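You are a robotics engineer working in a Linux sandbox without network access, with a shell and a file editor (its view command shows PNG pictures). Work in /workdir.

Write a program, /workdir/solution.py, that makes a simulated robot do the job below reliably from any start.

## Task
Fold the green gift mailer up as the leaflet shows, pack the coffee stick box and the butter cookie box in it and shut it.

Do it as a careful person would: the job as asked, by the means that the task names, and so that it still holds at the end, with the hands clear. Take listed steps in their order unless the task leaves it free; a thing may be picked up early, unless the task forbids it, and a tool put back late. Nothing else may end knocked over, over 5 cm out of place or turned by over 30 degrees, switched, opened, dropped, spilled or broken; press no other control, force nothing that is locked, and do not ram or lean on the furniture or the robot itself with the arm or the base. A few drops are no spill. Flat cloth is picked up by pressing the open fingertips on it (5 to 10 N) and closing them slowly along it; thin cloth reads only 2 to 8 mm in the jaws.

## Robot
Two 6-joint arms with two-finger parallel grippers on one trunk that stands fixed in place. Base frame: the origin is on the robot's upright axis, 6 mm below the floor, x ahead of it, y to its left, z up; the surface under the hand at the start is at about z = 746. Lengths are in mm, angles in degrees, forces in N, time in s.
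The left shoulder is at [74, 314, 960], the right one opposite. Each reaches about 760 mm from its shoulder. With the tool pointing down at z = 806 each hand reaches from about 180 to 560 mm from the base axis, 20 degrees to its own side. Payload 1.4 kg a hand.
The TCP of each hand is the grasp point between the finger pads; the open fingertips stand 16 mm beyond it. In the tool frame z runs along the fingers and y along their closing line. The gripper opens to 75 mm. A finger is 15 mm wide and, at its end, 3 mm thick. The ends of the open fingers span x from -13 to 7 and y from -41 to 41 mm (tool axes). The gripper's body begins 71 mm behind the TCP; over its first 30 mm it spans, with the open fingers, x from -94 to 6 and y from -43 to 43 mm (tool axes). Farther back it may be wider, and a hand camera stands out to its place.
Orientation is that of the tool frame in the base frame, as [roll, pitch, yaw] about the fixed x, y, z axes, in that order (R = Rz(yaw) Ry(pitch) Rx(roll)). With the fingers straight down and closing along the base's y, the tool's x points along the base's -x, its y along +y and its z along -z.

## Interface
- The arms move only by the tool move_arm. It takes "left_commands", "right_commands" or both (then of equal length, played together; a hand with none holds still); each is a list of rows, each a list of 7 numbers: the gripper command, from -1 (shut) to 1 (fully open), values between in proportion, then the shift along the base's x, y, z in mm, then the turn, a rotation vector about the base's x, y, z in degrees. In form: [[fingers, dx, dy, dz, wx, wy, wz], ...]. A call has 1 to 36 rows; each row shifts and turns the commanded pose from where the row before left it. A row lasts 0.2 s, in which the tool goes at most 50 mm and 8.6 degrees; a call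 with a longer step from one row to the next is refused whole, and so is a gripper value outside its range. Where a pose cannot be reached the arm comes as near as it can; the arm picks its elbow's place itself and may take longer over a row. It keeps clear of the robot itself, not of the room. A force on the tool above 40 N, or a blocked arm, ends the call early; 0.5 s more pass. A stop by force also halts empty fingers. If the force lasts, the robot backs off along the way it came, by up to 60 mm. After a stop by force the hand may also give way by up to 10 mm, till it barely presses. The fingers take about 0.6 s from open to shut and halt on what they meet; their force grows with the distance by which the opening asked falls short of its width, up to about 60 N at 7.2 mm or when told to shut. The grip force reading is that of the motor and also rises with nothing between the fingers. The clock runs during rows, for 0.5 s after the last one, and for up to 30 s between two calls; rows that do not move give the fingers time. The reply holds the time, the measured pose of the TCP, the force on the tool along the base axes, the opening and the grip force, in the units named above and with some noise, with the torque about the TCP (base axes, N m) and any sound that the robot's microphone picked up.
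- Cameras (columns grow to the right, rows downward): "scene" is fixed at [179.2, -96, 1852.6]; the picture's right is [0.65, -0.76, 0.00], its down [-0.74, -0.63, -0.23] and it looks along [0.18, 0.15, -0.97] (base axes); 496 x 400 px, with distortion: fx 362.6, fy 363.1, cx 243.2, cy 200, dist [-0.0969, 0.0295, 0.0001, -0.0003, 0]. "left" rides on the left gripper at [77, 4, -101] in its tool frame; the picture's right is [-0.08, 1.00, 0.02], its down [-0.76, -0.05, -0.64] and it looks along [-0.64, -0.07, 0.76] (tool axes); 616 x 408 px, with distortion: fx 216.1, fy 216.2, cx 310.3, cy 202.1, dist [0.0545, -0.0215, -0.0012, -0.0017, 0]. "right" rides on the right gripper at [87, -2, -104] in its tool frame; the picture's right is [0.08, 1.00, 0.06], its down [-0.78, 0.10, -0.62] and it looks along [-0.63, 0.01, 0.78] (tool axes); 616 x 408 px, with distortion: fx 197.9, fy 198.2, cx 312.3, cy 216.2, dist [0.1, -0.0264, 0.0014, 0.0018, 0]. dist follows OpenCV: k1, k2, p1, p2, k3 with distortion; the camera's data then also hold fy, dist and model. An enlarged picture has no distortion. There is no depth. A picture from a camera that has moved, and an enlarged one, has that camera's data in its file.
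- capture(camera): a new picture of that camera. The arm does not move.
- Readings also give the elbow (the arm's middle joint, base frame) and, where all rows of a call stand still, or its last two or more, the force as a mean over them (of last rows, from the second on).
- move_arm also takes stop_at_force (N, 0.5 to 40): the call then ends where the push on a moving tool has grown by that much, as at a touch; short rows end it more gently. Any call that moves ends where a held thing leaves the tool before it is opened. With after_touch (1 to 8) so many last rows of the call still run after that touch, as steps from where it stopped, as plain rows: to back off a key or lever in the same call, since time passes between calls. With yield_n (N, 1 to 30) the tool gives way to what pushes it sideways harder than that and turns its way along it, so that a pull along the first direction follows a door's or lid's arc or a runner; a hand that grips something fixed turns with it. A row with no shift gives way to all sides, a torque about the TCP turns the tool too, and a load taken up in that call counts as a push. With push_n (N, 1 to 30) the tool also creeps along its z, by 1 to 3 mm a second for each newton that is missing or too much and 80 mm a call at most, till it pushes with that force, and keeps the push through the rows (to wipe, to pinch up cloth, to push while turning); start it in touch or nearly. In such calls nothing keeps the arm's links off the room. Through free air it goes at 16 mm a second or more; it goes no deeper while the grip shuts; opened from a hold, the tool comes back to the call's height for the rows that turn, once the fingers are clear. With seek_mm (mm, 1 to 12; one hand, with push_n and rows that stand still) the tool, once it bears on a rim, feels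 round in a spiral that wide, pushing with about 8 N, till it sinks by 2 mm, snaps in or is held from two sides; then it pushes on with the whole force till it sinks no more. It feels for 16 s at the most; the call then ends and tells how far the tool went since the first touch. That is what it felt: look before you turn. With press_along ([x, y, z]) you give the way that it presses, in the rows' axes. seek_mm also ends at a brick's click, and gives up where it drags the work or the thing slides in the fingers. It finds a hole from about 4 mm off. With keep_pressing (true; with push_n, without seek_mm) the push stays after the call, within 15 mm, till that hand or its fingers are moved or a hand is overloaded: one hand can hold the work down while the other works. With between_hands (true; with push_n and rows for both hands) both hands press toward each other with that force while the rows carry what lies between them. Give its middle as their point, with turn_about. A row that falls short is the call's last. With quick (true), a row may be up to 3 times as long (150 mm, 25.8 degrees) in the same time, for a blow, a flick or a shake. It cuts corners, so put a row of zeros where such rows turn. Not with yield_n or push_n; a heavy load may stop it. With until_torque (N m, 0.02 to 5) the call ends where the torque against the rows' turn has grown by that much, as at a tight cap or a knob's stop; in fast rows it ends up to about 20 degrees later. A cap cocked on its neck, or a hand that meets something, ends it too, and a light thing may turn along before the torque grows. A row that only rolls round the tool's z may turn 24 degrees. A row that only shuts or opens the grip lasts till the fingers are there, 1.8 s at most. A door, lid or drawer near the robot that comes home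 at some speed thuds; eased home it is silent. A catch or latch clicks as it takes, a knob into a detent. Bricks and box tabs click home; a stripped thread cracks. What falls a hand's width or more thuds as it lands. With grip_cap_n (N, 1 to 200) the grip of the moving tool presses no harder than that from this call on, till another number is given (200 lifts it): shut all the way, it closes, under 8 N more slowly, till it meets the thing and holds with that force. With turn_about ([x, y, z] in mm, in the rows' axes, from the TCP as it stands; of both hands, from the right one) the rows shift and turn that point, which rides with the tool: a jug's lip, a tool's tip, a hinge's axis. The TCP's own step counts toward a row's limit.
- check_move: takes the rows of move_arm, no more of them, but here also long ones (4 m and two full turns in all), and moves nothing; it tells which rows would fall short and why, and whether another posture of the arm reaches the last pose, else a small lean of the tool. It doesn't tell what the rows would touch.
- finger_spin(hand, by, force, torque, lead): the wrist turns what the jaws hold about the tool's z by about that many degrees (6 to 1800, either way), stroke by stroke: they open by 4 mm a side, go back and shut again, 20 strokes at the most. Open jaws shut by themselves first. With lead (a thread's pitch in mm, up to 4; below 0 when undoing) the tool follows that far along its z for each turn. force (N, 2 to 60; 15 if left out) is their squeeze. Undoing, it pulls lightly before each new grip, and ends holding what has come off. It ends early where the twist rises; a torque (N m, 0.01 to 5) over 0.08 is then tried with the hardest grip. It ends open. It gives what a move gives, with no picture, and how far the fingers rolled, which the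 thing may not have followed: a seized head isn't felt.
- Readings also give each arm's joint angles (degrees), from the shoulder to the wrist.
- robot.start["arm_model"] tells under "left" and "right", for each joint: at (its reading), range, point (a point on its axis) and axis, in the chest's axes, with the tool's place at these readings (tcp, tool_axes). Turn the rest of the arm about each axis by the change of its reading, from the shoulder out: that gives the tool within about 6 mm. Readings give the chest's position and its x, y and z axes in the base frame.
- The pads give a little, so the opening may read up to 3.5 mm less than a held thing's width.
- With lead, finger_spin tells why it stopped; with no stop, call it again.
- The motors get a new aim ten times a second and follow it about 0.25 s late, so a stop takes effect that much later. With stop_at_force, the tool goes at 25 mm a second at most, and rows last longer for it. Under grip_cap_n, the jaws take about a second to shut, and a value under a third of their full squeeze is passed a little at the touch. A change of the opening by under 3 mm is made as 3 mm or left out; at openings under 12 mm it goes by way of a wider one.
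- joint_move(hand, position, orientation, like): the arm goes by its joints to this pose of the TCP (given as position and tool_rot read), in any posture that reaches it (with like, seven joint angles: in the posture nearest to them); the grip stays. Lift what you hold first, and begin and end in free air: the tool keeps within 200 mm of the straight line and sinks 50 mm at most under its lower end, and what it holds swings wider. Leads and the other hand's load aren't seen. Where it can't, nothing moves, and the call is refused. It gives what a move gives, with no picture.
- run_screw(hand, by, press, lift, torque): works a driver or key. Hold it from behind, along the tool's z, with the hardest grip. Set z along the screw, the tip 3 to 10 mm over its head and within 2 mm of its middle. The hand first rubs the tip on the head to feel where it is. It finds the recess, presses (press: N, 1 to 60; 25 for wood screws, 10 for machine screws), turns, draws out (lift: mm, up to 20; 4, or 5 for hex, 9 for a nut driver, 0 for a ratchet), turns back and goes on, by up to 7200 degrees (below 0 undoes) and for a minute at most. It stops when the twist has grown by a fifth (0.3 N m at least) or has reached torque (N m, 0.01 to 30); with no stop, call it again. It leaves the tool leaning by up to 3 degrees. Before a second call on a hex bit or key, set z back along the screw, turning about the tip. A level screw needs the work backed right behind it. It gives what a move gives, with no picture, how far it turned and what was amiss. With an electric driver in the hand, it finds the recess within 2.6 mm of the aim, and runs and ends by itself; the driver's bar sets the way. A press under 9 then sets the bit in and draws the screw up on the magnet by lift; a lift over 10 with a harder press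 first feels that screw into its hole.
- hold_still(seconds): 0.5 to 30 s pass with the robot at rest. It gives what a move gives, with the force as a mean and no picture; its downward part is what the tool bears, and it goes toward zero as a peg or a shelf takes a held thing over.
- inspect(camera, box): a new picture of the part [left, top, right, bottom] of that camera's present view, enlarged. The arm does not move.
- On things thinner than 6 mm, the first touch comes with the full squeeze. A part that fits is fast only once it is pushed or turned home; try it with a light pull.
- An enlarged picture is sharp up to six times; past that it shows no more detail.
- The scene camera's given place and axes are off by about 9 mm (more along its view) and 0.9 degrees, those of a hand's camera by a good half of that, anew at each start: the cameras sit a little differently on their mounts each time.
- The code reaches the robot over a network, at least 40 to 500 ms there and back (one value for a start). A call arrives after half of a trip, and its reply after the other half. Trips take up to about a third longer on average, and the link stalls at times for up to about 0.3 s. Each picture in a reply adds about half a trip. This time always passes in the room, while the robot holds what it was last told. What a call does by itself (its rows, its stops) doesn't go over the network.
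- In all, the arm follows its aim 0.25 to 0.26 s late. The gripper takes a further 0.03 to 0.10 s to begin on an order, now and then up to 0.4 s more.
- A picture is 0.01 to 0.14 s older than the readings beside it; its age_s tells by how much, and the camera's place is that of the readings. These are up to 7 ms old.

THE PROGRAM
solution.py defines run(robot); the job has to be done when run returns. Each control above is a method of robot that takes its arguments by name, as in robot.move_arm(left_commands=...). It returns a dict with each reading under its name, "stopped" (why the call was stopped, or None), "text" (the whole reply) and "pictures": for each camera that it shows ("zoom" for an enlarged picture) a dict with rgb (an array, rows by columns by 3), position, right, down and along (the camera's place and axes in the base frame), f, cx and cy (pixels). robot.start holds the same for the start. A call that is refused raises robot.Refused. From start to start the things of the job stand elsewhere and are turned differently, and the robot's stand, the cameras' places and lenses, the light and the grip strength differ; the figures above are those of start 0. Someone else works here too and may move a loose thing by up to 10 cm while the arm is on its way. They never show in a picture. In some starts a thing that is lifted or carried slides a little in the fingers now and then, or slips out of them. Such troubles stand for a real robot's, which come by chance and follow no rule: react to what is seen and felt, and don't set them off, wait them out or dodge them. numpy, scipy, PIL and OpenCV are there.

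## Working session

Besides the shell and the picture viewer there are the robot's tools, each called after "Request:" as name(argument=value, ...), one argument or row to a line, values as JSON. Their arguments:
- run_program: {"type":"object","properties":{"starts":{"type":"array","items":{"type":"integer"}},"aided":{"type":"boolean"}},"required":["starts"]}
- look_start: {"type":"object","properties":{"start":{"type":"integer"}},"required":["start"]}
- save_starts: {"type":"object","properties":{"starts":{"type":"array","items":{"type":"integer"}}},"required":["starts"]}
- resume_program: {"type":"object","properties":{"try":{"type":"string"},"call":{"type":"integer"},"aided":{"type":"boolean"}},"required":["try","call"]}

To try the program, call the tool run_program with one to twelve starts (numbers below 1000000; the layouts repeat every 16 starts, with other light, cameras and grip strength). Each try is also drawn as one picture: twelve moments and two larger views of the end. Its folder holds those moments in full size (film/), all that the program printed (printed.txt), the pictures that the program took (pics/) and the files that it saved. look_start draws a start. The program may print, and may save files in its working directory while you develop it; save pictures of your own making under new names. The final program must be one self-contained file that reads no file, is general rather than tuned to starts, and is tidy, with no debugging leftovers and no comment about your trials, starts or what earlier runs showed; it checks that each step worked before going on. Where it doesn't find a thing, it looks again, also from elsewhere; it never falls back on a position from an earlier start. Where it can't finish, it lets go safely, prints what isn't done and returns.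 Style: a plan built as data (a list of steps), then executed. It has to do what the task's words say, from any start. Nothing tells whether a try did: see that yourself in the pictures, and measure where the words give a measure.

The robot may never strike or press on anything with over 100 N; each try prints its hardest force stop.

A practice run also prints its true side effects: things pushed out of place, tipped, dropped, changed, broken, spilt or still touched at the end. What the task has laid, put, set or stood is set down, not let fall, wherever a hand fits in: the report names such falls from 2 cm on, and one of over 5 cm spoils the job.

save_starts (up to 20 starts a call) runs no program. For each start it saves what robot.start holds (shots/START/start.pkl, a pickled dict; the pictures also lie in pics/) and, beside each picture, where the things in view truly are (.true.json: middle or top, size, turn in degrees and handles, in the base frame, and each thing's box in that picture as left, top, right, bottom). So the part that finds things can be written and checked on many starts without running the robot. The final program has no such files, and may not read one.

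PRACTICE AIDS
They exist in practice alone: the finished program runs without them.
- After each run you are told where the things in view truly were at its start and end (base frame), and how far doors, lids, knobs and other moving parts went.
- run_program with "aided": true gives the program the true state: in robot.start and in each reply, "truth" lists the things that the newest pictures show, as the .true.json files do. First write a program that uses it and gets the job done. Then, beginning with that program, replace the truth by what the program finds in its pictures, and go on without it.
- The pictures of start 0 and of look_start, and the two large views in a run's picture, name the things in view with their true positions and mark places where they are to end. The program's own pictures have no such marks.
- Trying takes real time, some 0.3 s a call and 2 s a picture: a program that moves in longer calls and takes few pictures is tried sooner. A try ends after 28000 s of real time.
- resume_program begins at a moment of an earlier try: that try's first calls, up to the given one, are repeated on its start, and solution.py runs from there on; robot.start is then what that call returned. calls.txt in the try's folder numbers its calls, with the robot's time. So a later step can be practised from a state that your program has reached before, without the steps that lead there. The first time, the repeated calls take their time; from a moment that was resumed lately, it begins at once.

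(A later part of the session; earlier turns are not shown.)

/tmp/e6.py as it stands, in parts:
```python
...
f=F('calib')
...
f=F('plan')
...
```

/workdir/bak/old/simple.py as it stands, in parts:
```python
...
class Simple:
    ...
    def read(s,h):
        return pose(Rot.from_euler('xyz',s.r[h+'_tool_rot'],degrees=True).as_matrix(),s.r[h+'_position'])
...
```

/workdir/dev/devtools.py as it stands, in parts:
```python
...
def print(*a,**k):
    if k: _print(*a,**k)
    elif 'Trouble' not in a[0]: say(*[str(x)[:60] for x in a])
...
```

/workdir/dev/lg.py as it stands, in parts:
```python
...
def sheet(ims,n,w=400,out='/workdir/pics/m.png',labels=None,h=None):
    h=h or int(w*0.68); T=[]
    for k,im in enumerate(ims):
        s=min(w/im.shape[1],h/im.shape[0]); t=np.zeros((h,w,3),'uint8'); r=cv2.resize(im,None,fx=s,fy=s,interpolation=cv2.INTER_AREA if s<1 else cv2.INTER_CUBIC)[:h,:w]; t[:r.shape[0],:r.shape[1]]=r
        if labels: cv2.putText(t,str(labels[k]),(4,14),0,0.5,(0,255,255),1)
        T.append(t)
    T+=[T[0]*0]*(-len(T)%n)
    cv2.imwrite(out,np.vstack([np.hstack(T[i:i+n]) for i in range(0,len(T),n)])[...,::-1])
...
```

Request:
run_program(
  starts=[215,220,221,222,223,224,226,227,231,233,235,236],
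)

```text
start 215: the program ran to its end; ended at 1098 s after 874 calls; force stops 0; side effects: none; picture: runs/072_start215/film.png
truly, at the start (base frame, mm): green gift mailer middle [476.0, 193.0, 747.0], turned -77.0 degrees; coffee stick box middle [549.0, 512.0, 755.0], turned 91.0 degrees; green gift mailer inside top [480.0, 194.0, 748.0], turned -77.0 degrees; butter cookie box middle [535.0, -143.0, 755.0], turned -154.0 degrees; green gift mailer left inner wall middle [435.0, 377.0, 747.0], turned to 0.0 degrees (shut 90.0, open 0.0); green gift mailer left front ear middle [370.0, 280.0, 747.0], turned to -0.0 degrees (shut 90.0, open 0.0); green gift mailer left wall top middle [442.0, 344.0, 747.0], turned to 0.0 degrees (shut 90.0, open 0.0); green gift mailer left outer wall middle [450.0, 310.0, 747.0], turned to -0.0 degrees (shut 90.0, open 0.0); yellow station plug middle [690.0, -316.0, 750.0], turned 98.0 degrees; purple station plug middle [695.0, -351.0, 750.0], turned 98.0 degrees; red station plug middle [685.0, -281.0, 750.0], turned 98.0 degrees
truly, at the end (base frame, mm): green gift mailer middle [433.0, 7.0, 747.0], turned -89.0 degrees; coffee stick box middle [444.0, 9.0, 758.0], turned -89.0 degrees; green gift mailer inside top [437.0, 8.0, 748.0], turned -89.0 degrees; butter cookie box middle [439.0, 8.0, 777.0], turned 91.0 degrees; green station plug middle [579.0, 611.0, 750.0], turned 127.0 degrees; blue station plug middle [552.0, 724.0, 750.0], turned -99.0 degrees
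truly, parts that move: green gift mailer left inner wall turns from 90 (shut) to 0 (open) degrees: 0 at the start, 0 to 108.5 on the way, 97.6 at the end; green gift mailer left front ear turns from 90 (shut) to 0 (open) degrees: -0 at the start, -69.1 to 157.5 on the way, 89.5 at the end; green gift mailer left wall top turns from 90 (shut) to 0 (open) degrees: 0 at the start, -0.1 to 99.3 on the way, 81.7 at the end; green gift mailer left outer wall turns from 90 (shut) to 0 (open) degrees: -0 at the start, -0 to 90.4 on the way, 89.6 at the end; green gift mailer left back ear turns from 90 (shut) to 0 (open) degrees: 0 at the start, 0 to 155.9 on the way, 89.5 at the end; green gift mailer left lid wing turns from 90 (shut) to 0 (open) degrees: 0 at the start, 0 to 168.5 on the way, 94.1 at the end; green gift mailer front wall turns from 90 (shut) to 0 (open) degrees: 0 at the start, 0 to 158.3 on the way, 89.3 at the end; green gift mailer back wall turns from 90 (shut) to 0 (open) degrees: -0 at the start, -0 to 91.2 on the way, 91.1 at the end
The mailer is folded, packed and shut.

start 220: the program ran to its end; ended at 1094 s after 861 calls; force stops 0; side effects: none; picture: runs/072_start220/film.png
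truly, at the start (base frame, mm): green gift mailer middle [347.0, 222.0, 751.0], turned -63.0 degrees; coffee stick box middle [381.0, 553.0, 759.0], turned 104.0 degrees; green gift mailer inside top [351.0, 224.0, 753.0], turned -63.0 degrees; butter cookie box middle [454.0, -106.0, 759.0], turned 8.0 degrees; green gift mailer left wall top middle [277.0, 360.0, 751.0], turned to 0.0 degrees (shut 90.0, open 0.0); green gift mailer left inner wall middle [262.0, 391.0, 751.0], turned to 0.0 degrees (shut 90.0, open 0.0); green gift mailer left outer wall middle [293.0, 329.0, 751.0], turned to -0.0 degrees (shut 90.0, open 0.0); green gift mailer left back ear middle [373.0, 357.0, 751.0], turned to 0.0 degrees (shut 90.0, open 0.0); green gift mailer left lid wing middle [454.0, 388.0, 751.0], turned to 0.0 degrees (shut 90.0, open 0.0); green gift mailer left front ear middle [223.0, 281.0, 751.0], turned to -0.0 degrees (shut 90.0, open 0.0); green gift mailer back wall middle [424.0, 261.0, 751.0], turned to -0.0 degrees (shut 90.0, open 0.0); green gift mailer lid middle [499.0, 299.0, 751.0], turned to -0.0 degrees (shut 90.0, open 0.0); green gift mailer front wall middle [271.0, 184.0, 751.0], turned to 0.0 degrees (shut 90.0, open 0.0); green gift mailer tuck flap middle [570.0, 335.0, 751.0], turned to -0.0 degrees (shut 90.0, open 0.0); yellow station plug middle [590.0, -294.0, 755.0], turned 101.0 degrees; purple station plug middle [597.0, -328.0, 755.0], turned 101.0 degrees
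truly, at the end (base frame, mm): green gift mailer middle [387.0, -1.0, 751.0], turned -89.0 degrees; coffee stick box middle [397.0, -1.0, 762.0], turned 91.0 degrees; green gift mailer inside top [391.0, -1.0, 753.0], turned -89.0 degrees; butter cookie box middle [397.0, 0.0, 781.0], turned 92.0 degrees; green station plug middle [420.0, 687.0, 755.0], turned 64.0 degrees; blue station plug middle [429.0, 742.0, 755.0], turned -132.0 degrees; purple station plug middle [597.0, -328.0, 755.0], turned 101.0 degrees; yellow station plug middle [590.0, -294.0, 755.0], turned 101.0 degrees; green gift mailer right wall top middle [389.0, -86.0, 815.0], turned to 81.0 degrees (shut 90.0, open 0.0); green gift mailer right outer wall middle [389.0, -90.0, 783.0], turned to 89.6 degrees (shut 90.0, open 0.0); red station plug middle [584.0, -260.0, 755.0], turned 101.0 degrees; green gift mailer right inner wall middle [388.0, -83.0, 784.0], turned to 98.3 degrees (shut 90.0, open 0.0); green gift mailer left wall top middle [386.0, 84.0, 815.0], turned to 84.2 degrees (shut 90.0, open 0.0); green gift mailer right lid wing middle [390.0, -76.0, 789.0], turned to 94.4 degrees (shut 90.0, open 0.0)
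truly, parts that move: green gift mailer left wall top turns from 90 (shut) to 0 (open) degrees: 0 at the start, -0.1 to 99.3 on the way, 84.2 at the end; green gift mailer left inner wall turns from 90 (shut) to 0 (open) degrees: 0 at the start, 0 to 110.1 on the way, 95.1 at the end; green gift mailer left outer wall turns from 90 (shut) to 0 (open) degrees: -0 at the start, -0.1 to 90.4 on the way, 89.6 at the end; green gift mailer left back ear turns from 90 (shut) to 0 (open) degrees: 0 at the start, 0 to 155.2 on the way, 89.5 at the end; green gift mailer left lid wing turns from 90 (shut) to 0 (open) degrees: 0 at the start, 0 to 167.1 on the way, 94 at the end; green gift mailer left front ear turns from 90 (shut) to 0 (open) degrees: -0 at the start, -69.4 to 159 on the way, 89.5 at the end; green gift mailer back wall turns from 90 (shut) to 0 (open) degrees: -0 at the start, -0 to 91.2 on the way, 91 at the end; green gift mailer lid turns from 90 (shut) to 0 (open) degrees: -0 at the start, -1.6 to 91.4 on the way, 91.4 at the end
The mailer is folded, packed and shut.

start 221: the program ran to its end; ended at 1174 s after 821 calls; force stops 0; side effects: none; picture: runs/072_start221/film.png
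truly, at the start (base frame, mm): green gift mailer middle [454.0, 33.0, 734.0], turned -111.0 degrees; coffee stick box middle [515.0, 337.0, 742.0], turned -44.0 degrees; green gift mailer inside top [457.0, 32.0, 735.0], turned -111.0 degrees; butter cookie box middle [521.0, -323.0, 742.0], turned -14.0 degrees; purple station plug middle [603.0, -545.0, 738.0], turned 89.0 degrees; yellow station plug middle [604.0, -510.0, 738.0], turned 89.0 degrees; red station plug middle [605.0, -475.0, 738.0], turned 89.0 degrees; green gift mailer left front ear middle [414.0, 165.0, 734.0], turned to -0.0 degrees (shut 90.0, open 0.0); green gift mailer right inner wall middle [387.0, -144.0, 734.0], turned to 0.0 degrees (shut 90.0, open 0.0)
truly, at the end (base frame, mm): green gift mailer middle [413.0, 6.0, 734.0], turned -88.0 degrees; coffee stick box middle [422.0, 5.0, 745.0], turned -88.0 degrees; green gift mailer inside top [417.0, 6.0, 735.0], turned -88.0 degrees; butter cookie box middle [421.0, 5.0, 764.0], turned 92.0 degrees; yellow station plug middle [604.0, -510.0, 738.0], turned 89.0 degrees; red station plug middle [605.0, -475.0, 738.0], turned 89.0 degrees; purple station plug middle [603.0, -545.0, 738.0], turned 89.0 degrees; green gift mailer left wall top middle [410.0, 91.0, 797.0], turned to 83.6 degrees (shut 90.0, open 0.0); green gift mailer left front ear middle [380.0, 90.0, 764.0], turned to 89.5 degrees (shut 90.0, open 0.0); green gift mailer left outer wall middle [410.0, 94.0, 765.0], turned to 89.6 degrees (shut 90.0, open 0.0); green gift mailer left inner wall middle [410.0, 87.0, 767.0], turned to 95.7 degrees (shut 90.0, open 0.0)
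truly, parts that move: green gift mailer left front ear turns from 90 (shut) to 0 (open) degrees: -0 at the start, -72.8 to 155.2 on the way, 89.5 at the end; green gift mailer right inner wall turns from 90 (shut) to 0 (open) degrees: 0 at the start, 0 to 105.9 on the way, 97.2 at the end; green gift mailer left inner wall turns from 90 (shut) to 0 (open) degrees: 0 at the start, 0 to 110.4 on the way, 95.7 at the end; green gift mailer left wall top turns from 90 (shut) to 0 (open) degrees: 0 at the start, -0.1 to 99.4 on the way, 83.6 at the end; green gift mailer left outer wall turns from 90 (shut) to 0 (open) degrees: -0 at the start, -0 to 90.4 on the way, 89.6 at the end; green gift mailer left back ear turns from 90 (shut) to 0 (open) degrees: 0 at the start, 0 to 156.8 on the way, 89.5 at the end; green gift mailer front wall turns from 90 (shut) to 0 (open) degrees: 0 at the start, 0 to 159.5 on the way, 89.3 at the end; green gift mailer left lid wing turns from 90 (shut) to 0 (open) degrees: 0 at the start, -3.8 to 167.9 on the way, 95.3 at the end
The mailer is folded, packed and shut.

start 222: the program ran to its end; ended at 1165 s after 842 calls; force stops 0; side effects: none; picture: runs/072_start222/film.png
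truly, at the start (base frame, mm): green gift mailer middle [403.0, 41.0, 750.0], turned -70.0 degrees; coffee stick box middle [471.0, 357.0, 758.0], turned -102.0 degrees; green gift mailer inside top [407.0, 42.0, 752.0], turned -70.0 degrees; butter cookie box middle [540.0, -222.0, 758.0], turned -85.0 degrees; green station plug middle [504.0, 525.0, 755.0], turned -85.0 degrees; blue station plug middle [507.0, 571.0, 754.0], turned -125.0 degrees; red station plug middle [576.0, -405.0, 754.0], turned 94.0 degrees; yellow station plug middle [579.0, -439.0, 754.0], turned 94.0 degrees; green gift mailer left inner wall middle [337.0, 218.0, 750.0], turned to 0.0 degrees (shut 90.0, open 0.0); purple station plug middle [581.0, -474.0, 754.0], turned 94.0 degrees; green gift mailer left wall top middle [349.0, 186.0, 750.0], turned to 0.0 degrees (shut 90.0, open 0.0); green gift mailer right inner wall middle [469.0, -137.0, 750.0], turned to 0.0 degrees (shut 90.0, open 0.0); green gift mailer right front ear middle [362.0, -91.0, 750.0], turned to -0.0 degrees (shut 90.0, open 0.0); green gift mailer left outer wall middle [361.0, 153.0, 750.0], turned to -0.0 degrees (shut 90.0, open 0.0); green gift mailer right wall top middle [457.0, -105.0, 750.0], turned to 0.0 degrees (shut 90.0, open 0.0); green gift mailer left back ear middle [444.0, 172.0, 750.0], turned to 0.0 degrees (shut 90.0, open 0.0)
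truly, at the end (base frame, mm): green gift mailer middle [387.0, 1.0, 750.0], turned -89.0 degrees; coffee stick box middle [397.0, 4.0, 761.0], turned -90.0 degrees; green gift mailer inside top [391.0, 1.0, 752.0], turned -89.0 degrees; butter cookie box middle [398.0, 4.0, 780.0], turned 91.0 degrees; green station plug middle [504.0, 525.0, 755.0], turned -85.0 degrees; blue station plug middle [507.0, 571.0, 754.0], turned -125.0 degrees; purple station plug middle [581.0, -474.0, 754.0], turned 94.0 degrees; yellow station plug middle [579.0, -439.0, 754.0], turned 94.0 degrees; red station plug middle [576.0, -405.0, 754.0], turned 94.0 degrees; green gift mailer left wall top middle [386.0, 86.0, 814.0], turned to 82.1 degrees (shut 90.0, open 0.0); green gift mailer left outer wall middle [386.0, 90.0, 782.0], turned to 89.6 degrees (shut 90.0, open 0.0); green gift mailer left inner wall middle [386.0, 83.0, 783.0], turned to 97.2 degrees (shut 90.0, open 0.0); green gift mailer left lid wing middle [387.0, 76.0, 788.0], turned to 94.7 degrees (shut 90.0, open 0.0); green gift mailer right wall top middle [388.0, -84.0, 814.0], turned to 81.0 degrees (shut 90.0, open 0.0)
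truly, parts that move: green gift mailer left inner wall turns from 90 (shut) to 0 (open) degrees: 0 at the start, 0 to 110.4 on the way, 97.2 at the end; green gift mailer left wall top turns from 90 (shut) to 0 (open) degrees: 0 at the start, -0.1 to 99.2 on the way, 82.1 at the end; green gift mailer right inner wall turns from 90 (shut) to 0 (open) degrees: 0 at the start, 0 to 105.3 on the way, 98.2 at the end; green gift mailer right front ear turns from 90 (shut) to 0 (open) degrees: -0 at the start, -69.4 to 157.3 on the way, 89.6 at the end; green gift mailer left outer wall turns from 90 (shut) to 0 (open) degrees: -0 at the start, -0.1 to 90.4 on the way, 89.6 at the end; green gift mailer right wall top turns from 90 (shut) to 0 (open) degrees: 0 at the start, -0.1 to 99.3 on the way, 81 at the end; green gift mailer left back ear turns from 90 (shut) to 0 (open) degrees: 0 at the start, 0 to 154.7 on the way, 89.5 at the end; green gift mailer left lid wing turns from 90 (shut) to 0 (open) degrees: 0 at the start, -1.5 to 172 on the way, 94.7 at the end
The mailer is folded, packed and shut.

start 223: the program ran to its end; ended at 875 s after 602 calls; force stops 0; side effects: none; picture: runs/072_start223/film.png
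truly, at the start (base frame, mm): green gift mailer middle [372.0, 36.0, 750.0], turned -97.0 degrees; coffee stick box middle [484.0, 309.0, 758.0], turned -63.0 degrees; green gift mailer inside top [376.0, 35.0, 752.0], turned -97.0 degrees; butter cookie box middle [377.0, -385.0, 758.0], turned -45.0 degrees; green gift mailer right inner wall middle [349.0, -152.0, 750.0], turned to 0.0 degrees (shut 90.0, open 0.0); green gift mailer left front ear middle [302.0, 154.0, 750.0], turned to -0.0 degrees (shut 90.0, open 0.0); green gift mailer right wall top middle [353.0, -118.0, 750.0], turned to 0.0 degrees (shut 90.0, open 0.0); green gift mailer left outer wall middle [386.0, 155.0, 750.0], turned to -0.0 degrees (shut 90.0, open 0.0); green gift mailer front wall middle [287.0, 46.0, 750.0], turned to 0.0 degrees (shut 90.0, open 0.0); green gift mailer right outer wall middle [357.0, -83.0, 750.0], turned to -0.0 degrees (shut 90.0, open 0.0); green gift mailer left wall top middle [391.0, 189.0, 750.0], turned to 0.0 degrees (shut 90.0, open 0.0); green gift mailer left inner wall middle [395.0, 223.0, 750.0], turned to 0.0 degrees (shut 90.0, open 0.0); green gift mailer right back ear middle [442.0, -83.0, 750.0], turned to 0.0 degrees (shut 90.0, open 0.0); green gift mailer right front ear middle [275.0, -62.0, 750.0], turned to -0.0 degrees (shut 90.0, open 0.0); green gift mailer left back ear middle [469.0, 133.0, 750.0], turned to 0.0 degrees (shut 90.0, open 0.0); green gift mailer back wall middle [457.0, 25.0, 750.0], turned to -0.0 degrees (shut 90.0, open 0.0)
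truly, at the end (base frame, mm): green gift mailer middle [337.0, 0.0, 750.0], turned -85.0 degrees; coffee stick box middle [531.0, 248.0, 758.0], turned -62.0 degrees; green gift mailer inside top [341.0, 0.0, 752.0], turned -85.0 degrees; butter cookie box middle [377.0, -385.0, 758.0], turned -45.0 degrees; green gift mailer right front ear middle [314.0, -89.0, 780.0], turned to 85.7 degrees (shut 90.0, open 0.0); green gift mailer right outer wall middle [347.0, -120.0, 750.0], turned to 0.3 degrees (shut 90.0, open 0.0); green gift mailer right wall top middle [350.0, -154.0, 751.0], turned to -0.1 degrees (shut 90.0, open 0.0); green gift mailer right back ear middle [405.0, -85.0, 788.0], turned to 76.0 degrees (shut 90.0, open 0.0); green gift mailer right inner wall middle [353.0, -189.0, 751.0], turned to 0.1 degrees (shut 90.0, open 0.0); green gift mailer left wall top middle [326.0, 127.0, 802.0], turned to 53.8 degrees (shut 90.0, open 0.0); green gift mailer front wall middle [283.0, -5.0, 781.0], turned to 90.4 degrees (shut 90.0, open 0.0); green gift mailer left inner wall middle [328.0, 106.0, 829.0], turned to 25.9 degrees (shut 90.0, open 0.0); green gift mailer left outer wall middle [327.0, 108.0, 775.0], turned to 50.3 degrees (shut 90.0, open 0.0); green gift mailer back wall middle [414.0, 6.0, 772.0], turned to 42.5 degrees (shut 90.0, open 0.0); green gift mailer left front ear middle [300.0, 82.0, 780.0], turned to 89.1 degrees (shut 90.0, open 0.0); green gift mailer right lid wing middle [484.0, -88.0, 829.0], turned to 1.0 degrees (shut 90.0, open 0.0)
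truly, parts that move: green gift mailer right inner wall turns from 90 (shut) to 0 (open) degrees: 0 at the start, 0 to 0.1 on the way, 0.1 at the end; green gift mailer left front ear turns from 90 (shut) to 0 (open) degrees: -0 at the start, -73.3 to 156.4 on the way, 89.1 at the end; green gift mailer right wall top turns from 90 (shut) to 0 (open) degrees: 0 at the start, -0.1 to 0 on the way, -0.1 at the end; green gift mailer left outer wall turns from 90 (shut) to 0 (open) degrees: -0 at the start, -0.1 to 90.4 on the way, 50.3 at the end; green gift mailer front wall turns from 90 (shut) to 0 (open) degrees: 0 at the start, 0 to 159.6 on the way, 90.4 at the end; green gift mailer right outer wall turns from 90 (shut) to 0 (open) degrees: -0 at the start, -0.2 to 5.7 on the way, 0.3 at the end; green gift mailer left wall top turns from 90 (shut) to 0 (open) degrees: 0 at the start, -0.1 to 97.9 on the way, 53.8 at the end; green gift mailer left inner wall turns from 90 (shut) to 0 (open) degrees: 0 at the start, 0 to 51.3 on the way, 25.9 at the end
Trouble: a move ended early: left hand out of reach, approached as far as the arm can: row 1 (row 1: the arm would meet the robot's body; short by 7.0 mm and 1.0 degrees)
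Trouble: a move ended early: left hand out of reach, approached as far as the arm can: row 1 (row 1: the arm would meet the robot's body; short by 7.0 mm and 0.0 degrees)
Trouble: a move ended early: left hand out of reach, approached as far as the arm can: row 1 (row 1: the arm would meet the robot's body; short by 7.0 mm and 0.0 degrees)
Trouble: a move ended early: left hand out of reach, approached as far as the arm can: row 1 (row 1: the arm would meet the robot's body; short by 9.0 mm and 0.0 degrees)
Trouble: a move ended early: left hand out of reach, approached as far as the arm can: row 1 (row 1: the arm would meet the robot's body; short by 7.0 mm and 0.0 degrees)
Trouble: a move ended early: left hand out of reach, approached as far as the arm can: row 1 (row 1: the arm would meet the robot's body; short by 7.0 mm and 0.0 degrees)
Trouble: a move ended early: right hand out of reach, approached as far as the arm can: row 11 (row 11: the arm would meet the robot's body; short by 11.0 mm and 0.0 degrees)
Not done: raise and lock the left side wall; raise and lock the right side wall; straighten the tray; pack the coffee box; pack the cookie box; straighten the full tray; fold the lid's left wing; fold the lid's right wing; fold the tuck flap; shut the lid; take the hands away

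start 224: the program ran to its end; ended at 147 s after 112 calls; force stops 0; side effects: none; picture: runs/072_start224/film.png
truly, at the start (base frame, mm): green gift mailer middle [480.0, 100.0, 747.0], turned -78.0 degrees; coffee stick box middle [521.0, 375.0, 755.0], turned 156.0 degrees; green gift mailer inside top [484.0, 101.0, 749.0], turned -78.0 degrees; butter cookie box middle [474.0, -286.0, 755.0], turned 88.0 degrees; green gift mailer right front ear middle [420.0, -24.0, 747.0], turned to -0.0 degrees (shut 90.0, open 0.0); green gift mailer front wall middle [397.0, 83.0, 747.0], turned to 0.0 degrees (shut 90.0, open 0.0); green gift mailer left inner wall middle [442.0, 285.0, 747.0], turned to 0.0 degrees (shut 90.0, open 0.0); green gift mailer right outer wall middle [504.0, -18.0, 747.0], turned to -0.0 degrees (shut 90.0, open 0.0); green gift mailer right wall top middle [511.0, -52.0, 747.0], turned to 0.0 degrees (shut 90.0, open 0.0); green gift mailer right inner wall middle [518.0, -85.0, 747.0], turned to 0.0 degrees (shut 90.0, open 0.0); green gift mailer left wall top middle [449.0, 252.0, 747.0], turned to 0.0 degrees (shut 90.0, open 0.0); green gift mailer left front ear middle [376.0, 189.0, 747.0], turned to -0.0 degrees (shut 90.0, open 0.0); green gift mailer left outer wall middle [456.0, 217.0, 747.0], turned to -0.0 degrees (shut 90.0, open 0.0); green station plug middle [611.0, 460.0, 751.0], turned -75.0 degrees; blue station plug middle [618.0, 521.0, 751.0], turned -95.0 degrees; green gift mailer right back ear middle [584.0, 10.0, 747.0], turned to 0.0 degrees (shut 90.0, open 0.0)
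truly, at the end (base frame, mm): green gift mailer middle [480.0, 100.0, 747.0], turned -78.0 degrees; coffee stick box middle [521.0, 375.0, 755.0], turned 156.0 degrees; green gift mailer inside top [484.0, 101.0, 749.0], turned -78.0 degrees; butter cookie box middle [474.0, -286.0, 755.0], turned 88.0 degrees; green gift mailer left inner wall middle [442.0, 285.0, 747.0], turned to 0.0 degrees (shut 90.0, open 0.0); green gift mailer left wall top middle [449.0, 252.0, 747.0], turned to 0.0 degrees (shut 90.0, open 0.0); purple station plug middle [552.0, -501.0, 751.0], turned 86.0 degrees; yellow station plug middle [554.0, -467.0, 751.0], turned 86.0 degrees; green gift mailer left front ear middle [376.0, 189.0, 747.0], turned to -0.0 degrees (shut 90.0, open 0.0); red station plug middle [557.0, -432.0, 751.0], turned 86.0 degrees; green gift mailer left outer wall middle [456.0, 217.0, 747.0], turned to -0.0 degrees (shut 90.0, open 0.0); green station plug middle [611.0, 460.0, 751.0], turned -75.0 degrees; blue station plug middle [618.0, 521.0, 751.0], turned -95.0 degrees; green gift mailer left back ear middle [540.0, 223.0, 747.0], turned to 0.0 degrees (shut 90.0, open 0.0)
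truly, parts that move: green gift mailer right front ear turns from 90 (shut) to 0 (open) degrees: -0 at the start, -0 to -0 on the way, -0 at the end; green gift mailer front wall turns from 90 (shut) to 0 (open) degrees: 0 at the start, 0 to 0 on the way, 0 at the end; green gift mailer left inner wall turns from 90 (shut) to 0 (open) degrees: 0 at the start, 0 to 0 on the way, 0 at the end; green gift mailer right outer wall turns from 90 (shut) to 0 (open) degrees: -0 at the start, -0 to -0 on the way, -0 at the end; green gift mailer right wall top turns from 90 (shut) to 0 (open) degrees: 0 at the start, 0 to 0 on the way, 0 at the end; green gift mailer right inner wall turns from 90 (shut) to 0 (open) degrees: 0 at the start, 0 to 0 on the way, 0 at the end; green gift mailer left wall top turns from 90 (shut) to 0 (open) degrees: 0 at the start, 0 to 0 on the way, 0 at the end; green gift mailer left front ear turns from 90 (shut) to 0 (open) degrees: -0 at the start, -0 to -0 on the way, -0 at the end
Not done: survey the table; get the coffee box out of the way; get the cookie box out of the way; slide the blank before the robot; calibrate the left arm; calibrate the right arm; lift the edge of the left back ear; lift the edge of the right back ear; lift the edge of the front wall; fold the front wall up; fold the left front ear in; fold the right front ear in; fold the left back ear in; fold the right back ear in; set the front wall upright; straighten the blank; raise and lock the left side wall; raise and lock the right side wall; straighten the tray; pack the coffee box; pack the cookie box; straighten the full tray; fold the lid's left wing; fold the lid's right wing; fold the tuck flap; shut the lid; take the hands away

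start 226: the program ran to its end; ended at 1118 s after 888 calls; force stops 0; side effects: none; picture: runs/072_start226/film.png
truly, at the start (base frame, mm): green gift mailer middle [324.0, 22.0, 738.0], turned -109.0 degrees; coffee stick box middle [399.0, 351.0, 746.0], turned 67.0 degrees; green gift mailer inside top [327.0, 21.0, 740.0], turned -109.0 degrees; butter cookie box middle [390.0, -252.0, 746.0], turned 15.0 degrees; green gift mailer left front ear middle [279.0, 152.0, 738.0], turned to -0.0 degrees (shut 90.0, open 0.0); green gift mailer right outer wall middle [285.0, -91.0, 738.0], turned to -0.0 degrees (shut 90.0, open 0.0); green gift mailer right wall top middle [274.0, -124.0, 738.0], turned to 0.0 degrees (shut 90.0, open 0.0); green gift mailer left outer wall middle [363.0, 136.0, 738.0], turned to -0.0 degrees (shut 90.0, open 0.0); green gift mailer right front ear middle [209.0, -53.0, 738.0], turned to -0.0 degrees (shut 90.0, open 0.0); green gift mailer right inner wall middle [262.0, -157.0, 738.0], turned to 0.0 degrees (shut 90.0, open 0.0); green gift mailer left wall top middle [374.0, 169.0, 738.0], turned to 0.0 degrees (shut 90.0, open 0.0); green gift mailer front wall middle [243.0, 50.0, 738.0], turned to 0.0 degrees (shut 90.0, open 0.0); green gift mailer left inner wall middle [385.0, 201.0, 738.0], turned to 0.0 degrees (shut 90.0, open 0.0); green gift mailer right back ear middle [368.0, -108.0, 738.0], turned to 0.0 degrees (shut 90.0, open 0.0); green gift mailer left back ear middle [438.0, 98.0, 738.0], turned to 0.0 degrees (shut 90.0, open 0.0); green gift mailer back wall middle [405.0, -5.0, 738.0], turned to -0.0 degrees (shut 90.0, open 0.0)
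truly, at the end (base frame, mm): green gift mailer middle [388.0, 2.0, 738.0], turned -90.0 degrees; coffee stick box middle [397.0, 2.0, 749.0], turned -89.0 degrees; green gift mailer inside top [392.0, 2.0, 740.0], turned -90.0 degrees; butter cookie box middle [396.0, 3.0, 768.0], turned 90.0 degrees; yellow station plug middle [414.0, -490.0, 742.0], turned 83.0 degrees; purple station plug middle [409.0, -524.0, 742.0], turned 83.0 degrees; red station plug middle [418.0, -455.0, 742.0], turned 83.0 degrees; green station plug middle [545.0, 418.0, 743.0], turned 92.0 degrees; blue station plug middle [549.0, 543.0, 742.0], turned -128.0 degrees; green gift mailer right wall top middle [388.0, -83.0, 802.0], turned to 80.6 degrees (shut 90.0, open 0.0); green gift mailer left wall top middle [388.0, 88.0, 802.0], turned to 81.9 degrees (shut 90.0, open 0.0); green gift mailer right outer wall middle [388.0, -86.0, 770.0], turned to 89.6 degrees (shut 90.0, open 0.0); green gift mailer left outer wall middle [388.0, 91.0, 770.0], turned to 89.6 degrees (shut 90.0, open 0.0); green gift mailer right inner wall middle [388.0, -79.0, 772.0], turned to 98.7 degrees (shut 90.0, open 0.0); green gift mailer right lid wing middle [389.0, -73.0, 776.0], turned to 94.6 degrees (shut 90.0, open 0.0); green gift mailer left inner wall middle [388.0, 84.0, 771.0], turned to 97.4 degrees (shut 90.0, open 0.0)
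truly, parts that move: green gift mailer left front ear turns from 90 (shut) to 0 (open) degrees: -0 at the start, -68.3 to 156.7 on the way, 89.5 at the end; green gift mailer right outer wall turns from 90 (shut) to 0 (open) degrees: -0 at the start, -0.1 to 90.4 on the way, 89.6 at the end; green gift mailer right wall top turns from 90 (shut) to 0 (open) degrees: 0 at the start, -0.1 to 99.2 on the way, 80.6 at the end; green gift mailer left outer wall turns from 90 (shut) to 0 (open) degrees: -0 at the start, -0.2 to 90.4 on the way, 89.6 at the end; green gift mailer right front ear turns from 90 (shut) to 0 (open) degrees: -0 at the start, -68.3 to 158 on the way, 89.5 at the end; green gift mailer right inner wall turns from 90 (shut) to 0 (open) degrees: 0 at the start, 0 to 108.9 on the way, 98.7 at the end; green gift mailer left wall top turns from 90 (shut) to 0 (open) degrees: 0 at the start, -0.1 to 98.8 on the way, 81.9 at the end; green gift mailer front wall turns from 90 (shut) to 0 (open) degrees: 0 at the start, 0 to 158.1 on the way, 89.3 at the end
The mailer is folded, packed and shut.

start 227: the program ran to its end; ended at 1160 s after 902 calls; force stops 0; side effects: none; picture: runs/072_start227/film.png
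truly, at the start (base frame, mm): green gift mailer middle [380.0, 197.0, 740.0], turned -83.0 degrees; coffee stick box middle [462.0, 466.0, 748.0], turned -170.0 degrees; green gift mailer inside top [384.0, 197.0, 741.0], turned -83.0 degrees; butter cookie box middle [526.0, -121.0, 748.0], turned 44.0 degrees; green gift mailer left inner wall middle [358.0, 384.0, 740.0], turned to 0.0 degrees (shut 90.0, open 0.0); blue station plug middle [489.0, 665.0, 744.0], turned -83.0 degrees; green gift mailer left wall top middle [362.0, 350.0, 740.0], turned to 0.0 degrees (shut 90.0, open 0.0); green station plug middle [522.0, 623.0, 744.0], turned 148.0 degrees; green gift mailer left front ear middle [283.0, 295.0, 740.0], turned to -0.0 degrees (shut 90.0, open 0.0); green gift mailer left outer wall middle [366.0, 316.0, 740.0], turned to -0.0 degrees (shut 90.0, open 0.0); yellow station plug middle [611.0, -332.0, 744.0], turned 97.0 degrees; red station plug middle [607.0, -297.0, 744.0], turned 97.0 degrees; purple station plug middle [615.0, -367.0, 744.0], turned 97.0 degrees; green gift mailer left back ear middle [451.0, 315.0, 740.0], turned to 0.0 degrees (shut 90.0, open 0.0)
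truly, at the end (base frame, mm): green gift mailer middle [390.0, -1.0, 740.0], turned -91.0 degrees; coffee stick box middle [400.0, 8.0, 751.0], turned -91.0 degrees; green gift mailer inside top [394.0, -1.0, 741.0], turned -91.0 degrees; butter cookie box middle [398.0, 0.0, 770.0], turned -91.0 degrees; blue station plug middle [489.0, 665.0, 744.0], turned -83.0 degrees; green station plug middle [522.0, 623.0, 744.0], turned 148.0 degrees; purple station plug middle [615.0, -367.0, 744.0], turned 97.0 degrees; green gift mailer left wall top middle [391.0, 85.0, 803.0], turned to 81.4 degrees (shut 90.0, open 0.0); yellow station plug middle [611.0, -332.0, 744.0], turned 97.0 degrees; green gift mailer left front ear middle [361.0, 85.0, 770.0], turned to 89.5 degrees (shut 90.0, open 0.0); green gift mailer left outer wall middle [392.0, 88.0, 772.0], turned to 89.6 degrees (shut 90.0, open 0.0); red station plug middle [607.0, -297.0, 744.0], turned 97.0 degrees; green gift mailer right wall top middle [388.0, -86.0, 803.0], turned to 80.5 degrees (shut 90.0, open 0.0); green gift mailer left inner wall middle [391.0, 81.0, 773.0], turned to 97.9 degrees (shut 90.0, open 0.0); green gift mailer left lid wing middle [392.0, 75.0, 777.0], turned to 94.2 degrees (shut 90.0, open 0.0); green gift mailer right outer wall middle [388.0, -89.0, 772.0], turned to 89.6 degrees (shut 90.0, open 0.0)
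truly, parts that move: green gift mailer left inner wall turns from 90 (shut) to 0 (open) degrees: 0 at the start, 0 to 106.7 on the way, 97.9 at the end; green gift mailer left wall top turns from 90 (shut) to 0 (open) degrees: 0 at the start, -0.1 to 99.4 on the way, 81.4 at the end; green gift mailer left front ear turns from 90 (shut) to 0 (open) degrees: -0 at the start, -61.5 to 156.2 on the way, 89.5 at the end; green gift mailer left outer wall turns from 90 (shut) to 0 (open) degrees: -0 at the start, -0.1 to 90.4 on the way, 89.6 at the end; green gift mailer left back ear turns from 90 (shut) to 0 (open) degrees: 0 at the start, 0 to 156.2 on the way, 89.5 at the end; green gift mailer left lid wing turns from 90 (shut) to 0 (open) degrees: 0 at the start, -1.5 to 167.9 on the way, 94.2 at the end; green gift mailer back wall turns from 90 (shut) to 0 (open) degrees: -0 at the start, -0.1 to 91.2 on the way, 91.1 at the end; green gift mailer lid turns from 90 (shut) to 0 (open) degrees: -0 at the start, -1.4 to 91.4 on the way, 91.4 at the end
The mailer is folded, packed and shut.

start 231: the program ran to its end; ended at 1137 s after 872 calls; force stops 0; side effects: none; picture: runs/072_start231/film.png
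truly, at the start (base frame, mm): green gift mailer middle [476.0, 193.0, 747.0], turned -77.0 degrees; coffee stick box middle [549.0, 512.0, 755.0], turned 91.0 degrees; green gift mailer inside top [480.0, 194.0, 748.0], turned -77.0 degrees; butter cookie box middle [535.0, -143.0, 755.0], turned -154.0 degrees; green gift mailer left inner wall middle [435.0, 377.0, 747.0], turned to 0.0 degrees (shut 90.0, open 0.0); green gift mailer left front ear middle [370.0, 280.0, 747.0], turned to -0.0 degrees (shut 90.0, open 0.0); green gift mailer left wall top middle [442.0, 344.0, 747.0], turned to 0.0 degrees (shut 90.0, open 0.0); green gift mailer left outer wall middle [450.0, 310.0, 747.0], turned to -0.0 degrees (shut 90.0, open 0.0); yellow station plug middle [690.0, -316.0, 750.0], turned 98.0 degrees; purple station plug middle [695.0, -351.0, 750.0], turned 98.0 degrees; red station plug middle [685.0, -281.0, 750.0], turned 98.0 degrees
truly, at the end (base frame, mm): green gift mailer middle [440.0, 4.0, 747.0], turned -89.0 degrees; coffee stick box middle [450.0, 5.0, 758.0], turned -90.0 degrees; green gift mailer inside top [444.0, 4.0, 748.0], turned -89.0 degrees; butter cookie box middle [449.0, 5.0, 777.0], turned 90.0 degrees; green station plug middle [579.0, 611.0, 750.0], turned 127.0 degrees; blue station plug middle [552.0, 724.0, 750.0], turned -99.0 degrees
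truly, parts that move: green gift mailer left inner wall turns from 90 (shut) to 0 (open) degrees: 0 at the start, 0 to 104.4 on the way, 97.4 at the end; green gift mailer left front ear turns from 90 (shut) to 0 (open) degrees: -0 at the start, -68.4 to 157.3 on the way, 89.5 at the end; green gift mailer left wall top turns from 90 (shut) to 0 (open) degrees: 0 at the start, -0.1 to 99.4 on the way, 81.9 at the end; green gift mailer left outer wall turns from 90 (shut) to 0 (open) degrees: -0 at the start, -0 to 90.4 on the way, 89.6 at the end; green gift mailer left back ear turns from 90 (shut) to 0 (open) degrees: 0 at the start, 0 to 155.3 on the way, 89.5 at the end; green gift mailer left lid wing turns from 90 (shut) to 0 (open) degrees: 0 at the start, -2.8 to 168 on the way, 95.1 at the end; green gift mailer front wall turns from 90 (shut) to 0 (open) degrees: 0 at the start, 0 to 158.2 on the way, 89.3 at the end; green gift mailer back wall turns from 90 (shut) to 0 (open) degrees: -0 at the start, -0 to 91.2 on the way, 91.1 at the end
Trouble: the butter cookie box is not in the hand
The mailer is folded, packed and shut.

start 233: the program ran to its end; ended at 1205 s after 826 calls; force stops 0; side effects: none; picture: runs/072_start233/film.png
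truly, at the start (base frame, mm): green gift mailer middle [396.0, -95.0, 751.0], turned -136.0 degrees; coffee stick box middle [444.0, 147.0, 759.0], turned -47.0 degrees; green gift mailer inside top [399.0, -98.0, 753.0], turned -136.0 degrees; butter cookie box middle [293.0, -418.0, 759.0], turned 104.0 degrees; green gift mailer front wall middle [337.0, -33.0, 751.0], turned to 0.0 degrees (shut 90.0, open 0.0); green gift mailer right wall top middle [285.0, -202.0, 751.0], turned to 0.0 degrees (shut 90.0, open 0.0); green gift mailer right inner wall middle [260.0, -226.0, 751.0], turned to 0.0 degrees (shut 90.0, open 0.0); green gift mailer right outer wall middle [310.0, -178.0, 751.0], turned to -0.0 degrees (shut 90.0, open 0.0); green gift mailer right back ear middle [377.0, -231.0, 751.0], turned to 0.0 degrees (shut 90.0, open 0.0); green gift mailer right front ear middle [260.0, -110.0, 751.0], turned to -0.0 degrees (shut 90.0, open 0.0); green gift mailer left front ear middle [416.0, 41.0, 751.0], turned to -0.0 degrees (shut 90.0, open 0.0); green gift mailer right lid wing middle [442.0, -286.0, 751.0], turned to 0.0 degrees (shut 90.0, open 0.0); green gift mailer back wall middle [456.0, -156.0, 751.0], turned to -0.0 degrees (shut 90.0, open 0.0); green gift mailer left outer wall middle [483.0, -11.0, 751.0], turned to -0.0 degrees (shut 90.0, open 0.0); green gift mailer lid middle [514.0, -217.0, 751.0], turned to -0.0 degrees (shut 90.0, open 0.0); green gift mailer left wall top middle [508.0, 13.0, 751.0], turned to 0.0 degrees (shut 90.0, open 0.0)
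truly, at the end (base frame, mm): green gift mailer middle [388.0, 2.0, 751.0], turned -90.0 degrees; coffee stick box middle [398.0, 4.0, 762.0], turned -92.0 degrees; green gift mailer inside top [392.0, 2.0, 753.0], turned -90.0 degrees; butter cookie box middle [399.0, 5.0, 781.0], turned -90.0 degrees; red station plug middle [379.0, -618.0, 755.0], turned 78.0 degrees; yellow station plug middle [371.0, -652.0, 755.0], turned 78.0 degrees; purple station plug middle [364.0, -687.0, 755.0], turned 78.0 degrees; green station plug middle [568.0, 294.0, 756.0], turned 78.0 degrees; blue station plug middle [583.0, 311.0, 755.0], turned -110.0 degrees; green gift mailer left wall top middle [388.0, 87.0, 815.0], turned to 83.3 degrees (shut 90.0, open 0.0); green gift mailer left outer wall middle [388.0, 90.0, 783.0], turned to 89.6 degrees (shut 90.0, open 0.0); green gift mailer right wall top middle [387.0, -83.0, 815.0], turned to 80.9 degrees (shut 90.0, open 0.0); green gift mailer left inner wall middle [388.0, 83.0, 784.0], turned to 96.0 degrees (shut 90.0, open 0.0)
truly, parts that move: green gift mailer front wall turns from 90 (shut) to 0 (open) degrees: 0 at the start, 0 to 159.9 on the way, 89.3 at the end; green gift mailer right wall top turns from 90 (shut) to 0 (open) degrees: 0 at the start, -0.1 to 99.4 on the way, 80.9 at the end; green gift mailer right inner wall turns from 90 (shut) to 0 (open) degrees: 0 at the start, 0 to 106.5 on the way, 98.3 at the end; green gift mailer right outer wall turns from 90 (shut) to 0 (open) degrees: -0 at the start, -0 to 90.4 on the way, 89.6 at the end; green gift mailer right back ear turns from 90 (shut) to 0 (open) degrees: 0 at the start, 0 to 155.5 on the way, 89.5 at the end; green gift mailer right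 front ear turns from 90 (shut) to 0 (open) degrees: -0 at the start, -74.2 to 157.6 on the way, 89.6 at the end; green gift mailer left front ear turns from 90 (shut) to 0 (open) degrees: -0 at the start, -74.2 to 156.6 on the way, 89.5 at the end; green gift mailer right lid wing turns from 90 (shut) to 0 (open) degrees: 0 at the start, -0.2 to 167.8 on the way, 95.7 at the end
The mailer is folded, packed and shut.

start 235: the program ran to its end; ended at 1371 s after 892 calls; force stops 0; side effects: none; picture: runs/072_start235/film.png
truly, at the start (base frame, mm): green gift mailer middle [467.0, 121.0, 732.0], turned -53.0 degrees; coffee stick box middle [461.0, 444.0, 740.0], turned 5.0 degrees; green gift mailer inside top [470.0, 123.0, 734.0], turned -53.0 degrees; butter cookie box middle [624.0, -179.0, 740.0], turned 99.0 degrees; green gift mailer left wall top middle [374.0, 245.0, 732.0], turned to 0.0 degrees (shut 90.0, open 0.0); green gift mailer left inner wall middle [354.0, 272.0, 732.0], turned to 0.0 degrees (shut 90.0, open 0.0); green gift mailer left front ear middle [335.0, 157.0, 732.0], turned to -0.0 degrees (shut 90.0, open 0.0); green gift mailer left outer wall middle [395.0, 217.0, 732.0], turned to -0.0 degrees (shut 90.0, open 0.0); green gift mailer left back ear middle [469.0, 258.0, 732.0], turned to 0.0 degrees (shut 90.0, open 0.0); green gift mailer front wall middle [399.0, 70.0, 732.0], turned to 0.0 degrees (shut 90.0, open 0.0); green gift mailer back wall middle [536.0, 172.0, 732.0], turned to -0.0 degrees (shut 90.0, open 0.0); green gift mailer left lid wing middle [543.0, 302.0, 732.0], turned to 0.0 degrees (shut 90.0, open 0.0); green gift mailer lid middle [603.0, 222.0, 732.0], turned to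 -0.0 degrees (shut 90.0, open 0.0); green gift mailer right front ear middle [465.0, -17.0, 732.0], turned to -0.0 degrees (shut 90.0, open 0.0); green gift mailer right outer wall middle [539.0, 24.0, 732.0], turned to -0.0 degrees (shut 90.0, open 0.0); green gift mailer right back ear middle [600.0, 84.0, 732.0], turned to 0.0 degrees (shut 90.0, open 0.0)
truly, at the end (base frame, mm): green gift mailer middle [430.0, 8.0, 732.0], turned -84.0 degrees; coffee stick box middle [440.0, 11.0, 743.0], turned -85.0 degrees; green gift mailer inside top [434.0, 8.0, 734.0], turned -84.0 degrees; butter cookie box middle [624.0, -181.0, 740.0], turned 99.0 degrees; blue station plug middle [534.0, 612.0, 736.0], turned -82.0 degrees; green station plug middle [585.0, 536.0, 736.0], turned 158.0 degrees; green gift mailer left lid wing middle [476.0, 113.0, 848.0], turned to -1.4 degrees (shut 90.0, open 0.0); green gift mailer left wall top middle [421.0, 92.0, 796.0], turned to 81.2 degrees (shut 90.0, open 0.0); green gift mailer left outer wall middle [421.0, 96.0, 764.0], turned to 89.6 degrees (shut 90.0, open 0.0)
truly, parts that move: green gift mailer left wall top turns from 90 (shut) to 0 (open) degrees: 0 at the start, -0.1 to 99.2 on the way, 81.2 at the end; green gift mailer left inner wall turns from 90 (shut) to 0 (open) degrees: 0 at the start, 0 to 108.9 on the way, 98.1 at the end; green gift mailer left front ear turns from 90 (shut) to 0 (open) degrees: -0 at the start, -69.1 to 158.4 on the way, 89.5 at the end; green gift mailer left outer wall turns from 90 (shut) to 0 (open) degrees: -0 at the start, -0.1 to 90.5 on the way, 89.6 at the end; green gift mailer left back ear turns from 90 (shut) to 0 (open) degrees: 0 at the start, 0 to 155.9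 on the way, 89.5 at the end; green gift mailer front wall turns from 90 (shut) to 0 (open) degrees: 0 at the start, 0 to 158.4 on the way, 90.2 at the end; green gift mailer back wall turns from 90 (shut) to 0 (open) degrees: -0 at the start, -0.1 to 89.4 on the way, 89.4 at the end; green gift mailer left lid wing turns from 90 (shut) to 0 (open) degrees: 0 at the start, -3.4 to 0.1 on the way, -1.4 at the end
Not done: pack the cookie box; straighten the full tray; fold the lid's left wing; fold the lid's right wing; fold the tuck flap; shut the lid; take the hands away

start 236: the program ran to its end; ended at 141 s after 106 calls; force stops 0; side effects: none; picture: runs/072_start236/film.png
truly, at the start (base frame, mm): green gift mailer middle [347.0, 222.0, 751.0], turned -63.0 degrees; coffee stick box middle [381.0, 553.0, 759.0], turned 104.0 degrees; green gift mailer inside top [351.0, 224.0, 753.0], turned -63.0 degrees; butter cookie box middle [454.0, -106.0, 759.0], turned 8.0 degrees; green gift mailer left inner wall middle [262.0, 391.0, 751.0], turned to 0.0 degrees (shut 90.0, open 0.0); green station plug middle [420.0, 687.0, 755.0], turned 64.0 degrees; blue station plug middle [429.0, 742.0, 755.0], turned -132.0 degrees; green gift mailer left wall top middle [277.0, 360.0, 751.0], turned to 0.0 degrees (shut 90.0, open 0.0); yellow station plug middle [590.0, -294.0, 755.0], turned 101.0 degrees; purple station plug middle [597.0, -328.0, 755.0], turned 101.0 degrees; red station plug middle [584.0, -260.0, 755.0], turned 101.0 degrees; green gift mailer left outer wall middle [293.0, 329.0, 751.0], turned to -0.0 degrees (shut 90.0, open 0.0); green gift mailer left back ear middle [373.0, 357.0, 751.0], turned to 0.0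 degrees (shut 90.0, open 0.0); green gift mailer left front ear middle [223.0, 281.0, 751.0], turned to -0.0 degrees (shut 90.0, open 0.0); green gift mailer left lid wing middle [454.0, 388.0, 751.0], turned to 0.0 degrees (shut 90.0, open 0.0)
truly, at the end (base frame, mm): green gift mailer middle [347.0, 222.0, 751.0], turned -63.0 degrees; coffee stick box middle [381.0, 553.0, 759.0], turned 104.0 degrees; green gift mailer inside top [351.0, 224.0, 753.0], turned -63.0 degrees; butter cookie box middle [454.0, -106.0, 759.0], turned 8.0 degrees; green gift mailer left inner wall middle [262.0, 391.0, 751.0], turned to 0.0 degrees (shut 90.0, open 0.0); green gift mailer left wall top middle [277.0, 360.0, 751.0], turned to 0.0 degrees (shut 90.0, open 0.0); green gift mailer left outer wall middle [293.0, 329.0, 751.0], turned to -0.0 degrees (shut 90.0, open 0.0); green gift mailer left back ear middle [373.0, 357.0, 751.0], turned to 0.0 degrees (shut 90.0, open 0.0); green gift mailer left front ear middle [223.0, 281.0, 751.0], turned to -0.0 degrees (shut 90.0, open 0.0); green gift mailer left lid wing middle [454.0, 388.0, 751.0], turned to 0.0 degrees (shut 90.0, open 0.0); green station plug middle [420.0, 687.0, 755.0], turned 64.0 degrees; green gift mailer back wall middle [424.0, 261.0, 751.0], turned to -0.0 degrees (shut 90.0, open 0.0); green gift mailer front wall middle [271.0, 184.0, 751.0], turned to 0.0 degrees (shut 90.0, open 0.0); green gift mailer lid middle [499.0, 299.0, 751.0], turned to -0.0 degrees (shut 90.0, open 0.0); blue station plug middle [429.0, 742.0, 755.0], turned -132.0 degrees; green gift mailer tuck flap middle [570.0, 335.0, 751.0], turned to -0.0 degrees (shut 90.0, open 0.0)
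truly, parts that move: green gift mailer left inner wall turns from 90 (shut) to 0 (open) degrees: 0 at the start, 0 to 0 on the way, 0 at the end; green gift mailer left wall top turns from 90 (shut) to 0 (open) degrees: 0 at the start, 0 to 0 on the way, 0 at the end; green gift mailer left outer wall turns from 90 (shut) to 0 (open) degrees: -0 at the start, -0 to -0 on the way, -0 at the end; green gift mailer left back ear turns from 90 (shut) to 0 (open) degrees: 0 at the start, 0 to 0 on the way, 0 at the end; green gift mailer left front ear turns from 90 (shut) to 0 (open) degrees: -0 at the start, -0 to -0 on the way, -0 at the end; green gift mailer left lid wing turns from 90 (shut) to 0 (open) degrees: 0 at the start, 0 to 0 on the way, 0 at the end; green gift mailer lid turns from 90 (shut) to 0 (open) degrees: -0 at the start, -0 to -0 on the way, -0 at the end; green gift mailer back wall turns from 90 (shut) to 0 (open) degrees: -0 at the start, -0 to -0 on the way, -0 at the end
Not done: survey the table; get the coffee box out of the way; get the cookie box out of the way; slide the blank before the robot; calibrate the left arm; calibrate the right arm; lift the edge of the left back ear; lift the edge of the right back ear; lift the edge of the front wall; fold the front wall up; fold the left front ear in; fold the right front ear in; fold the left back ear in; fold the right back ear in; set the front wall upright; straighten the blank; raise and lock the left side wall; raise and lock the right side wall; straighten the tray; pack the coffee box; pack the cookie box; straighten the full tray; fold the lid's left wing; fold the lid's right wing; fold the tuck flap; shut the lid; take the hands away
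```

```bash
cd /workdir; cat > dev/pz.py <<'E'
# pictures of a run by call number
exec(open('/workdir/dev/lg.py').read())
def picmap(r):
    fs=sorted(glob.glob(f'/workdir/runs/{r}/pics/*.png'),key=lambda f:int(f.split('/')[-1].split('_')[0]))[3:]
    calls=[l.split() for l in open(f'/workdir/runs/{r}/calls.txt') if 'inspect' in l or 'capture' in l]
    assert len(fs)==len(calls),(len(fs),len(calls))
    return {int(c[0]):f for c,f in zip(calls,fs)}
def pic(f):
    d=json.load(open(f[:-3]+'json')); d['rgb']=cv2.imread(f)[...,::-1]; return d
def listing(r,a=0,b=9999): return ' '.join(f"{n}{f.split('_')[-1][0]}" for n,f in picmap(r).items() if a<=n<=b)
E
python3 - <<'E'
exec(open('/workdir/dev/pz.py').read())
print(listing('072_start224')); print(listing('072_start236')); print(listing('072_start235',680))
ims=[];L=[]
for r in ('072_start224','072_start236'):
    m=picmap(r); ks=sorted(m)[-5:]
    ims+=[pic(m[k])['rgb'] for k in ks]+[np.zeros((9,9,3),'uint8')]; L+=ks+['']
sheet(ims,3,440,labels=L)
E
```

```text
3z 6z 9z 12z 15z 18z 21z 24z 27z 30z 33z 36z 39z 42z 44s 45z 48l 51l 54l 57l 60l 62s 63z 66r 69r 72r 75r 78r 80s 81z 83s 86l 87r 90l 91r 93s 96l 97r 100l 101r 103s 106l 107r 110l 111r
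3z 6z 9z 12z 15z 18z 21z 24z 27z 30z 33z 36z 38s 39z 42l 45l 48l 51l 54l 56s 57z 60r 63r 66r 69r 72r 74s 75z 77s 80l 81r 84l 85r 87s 90l 91r 94l 95r 97s 100l 101r 104l 105r
684s 687l 688r 691l 692r 710s 713l 714r 717l 718r 738s 741l 742r 745l 746r 762s 765l 766r 769l 770r 786s 789l 790r 793l 794r 814s 817l 818r 821l 822r 838s 841l 842r 845l 846r 866s 869l 870r 873l 874r
```

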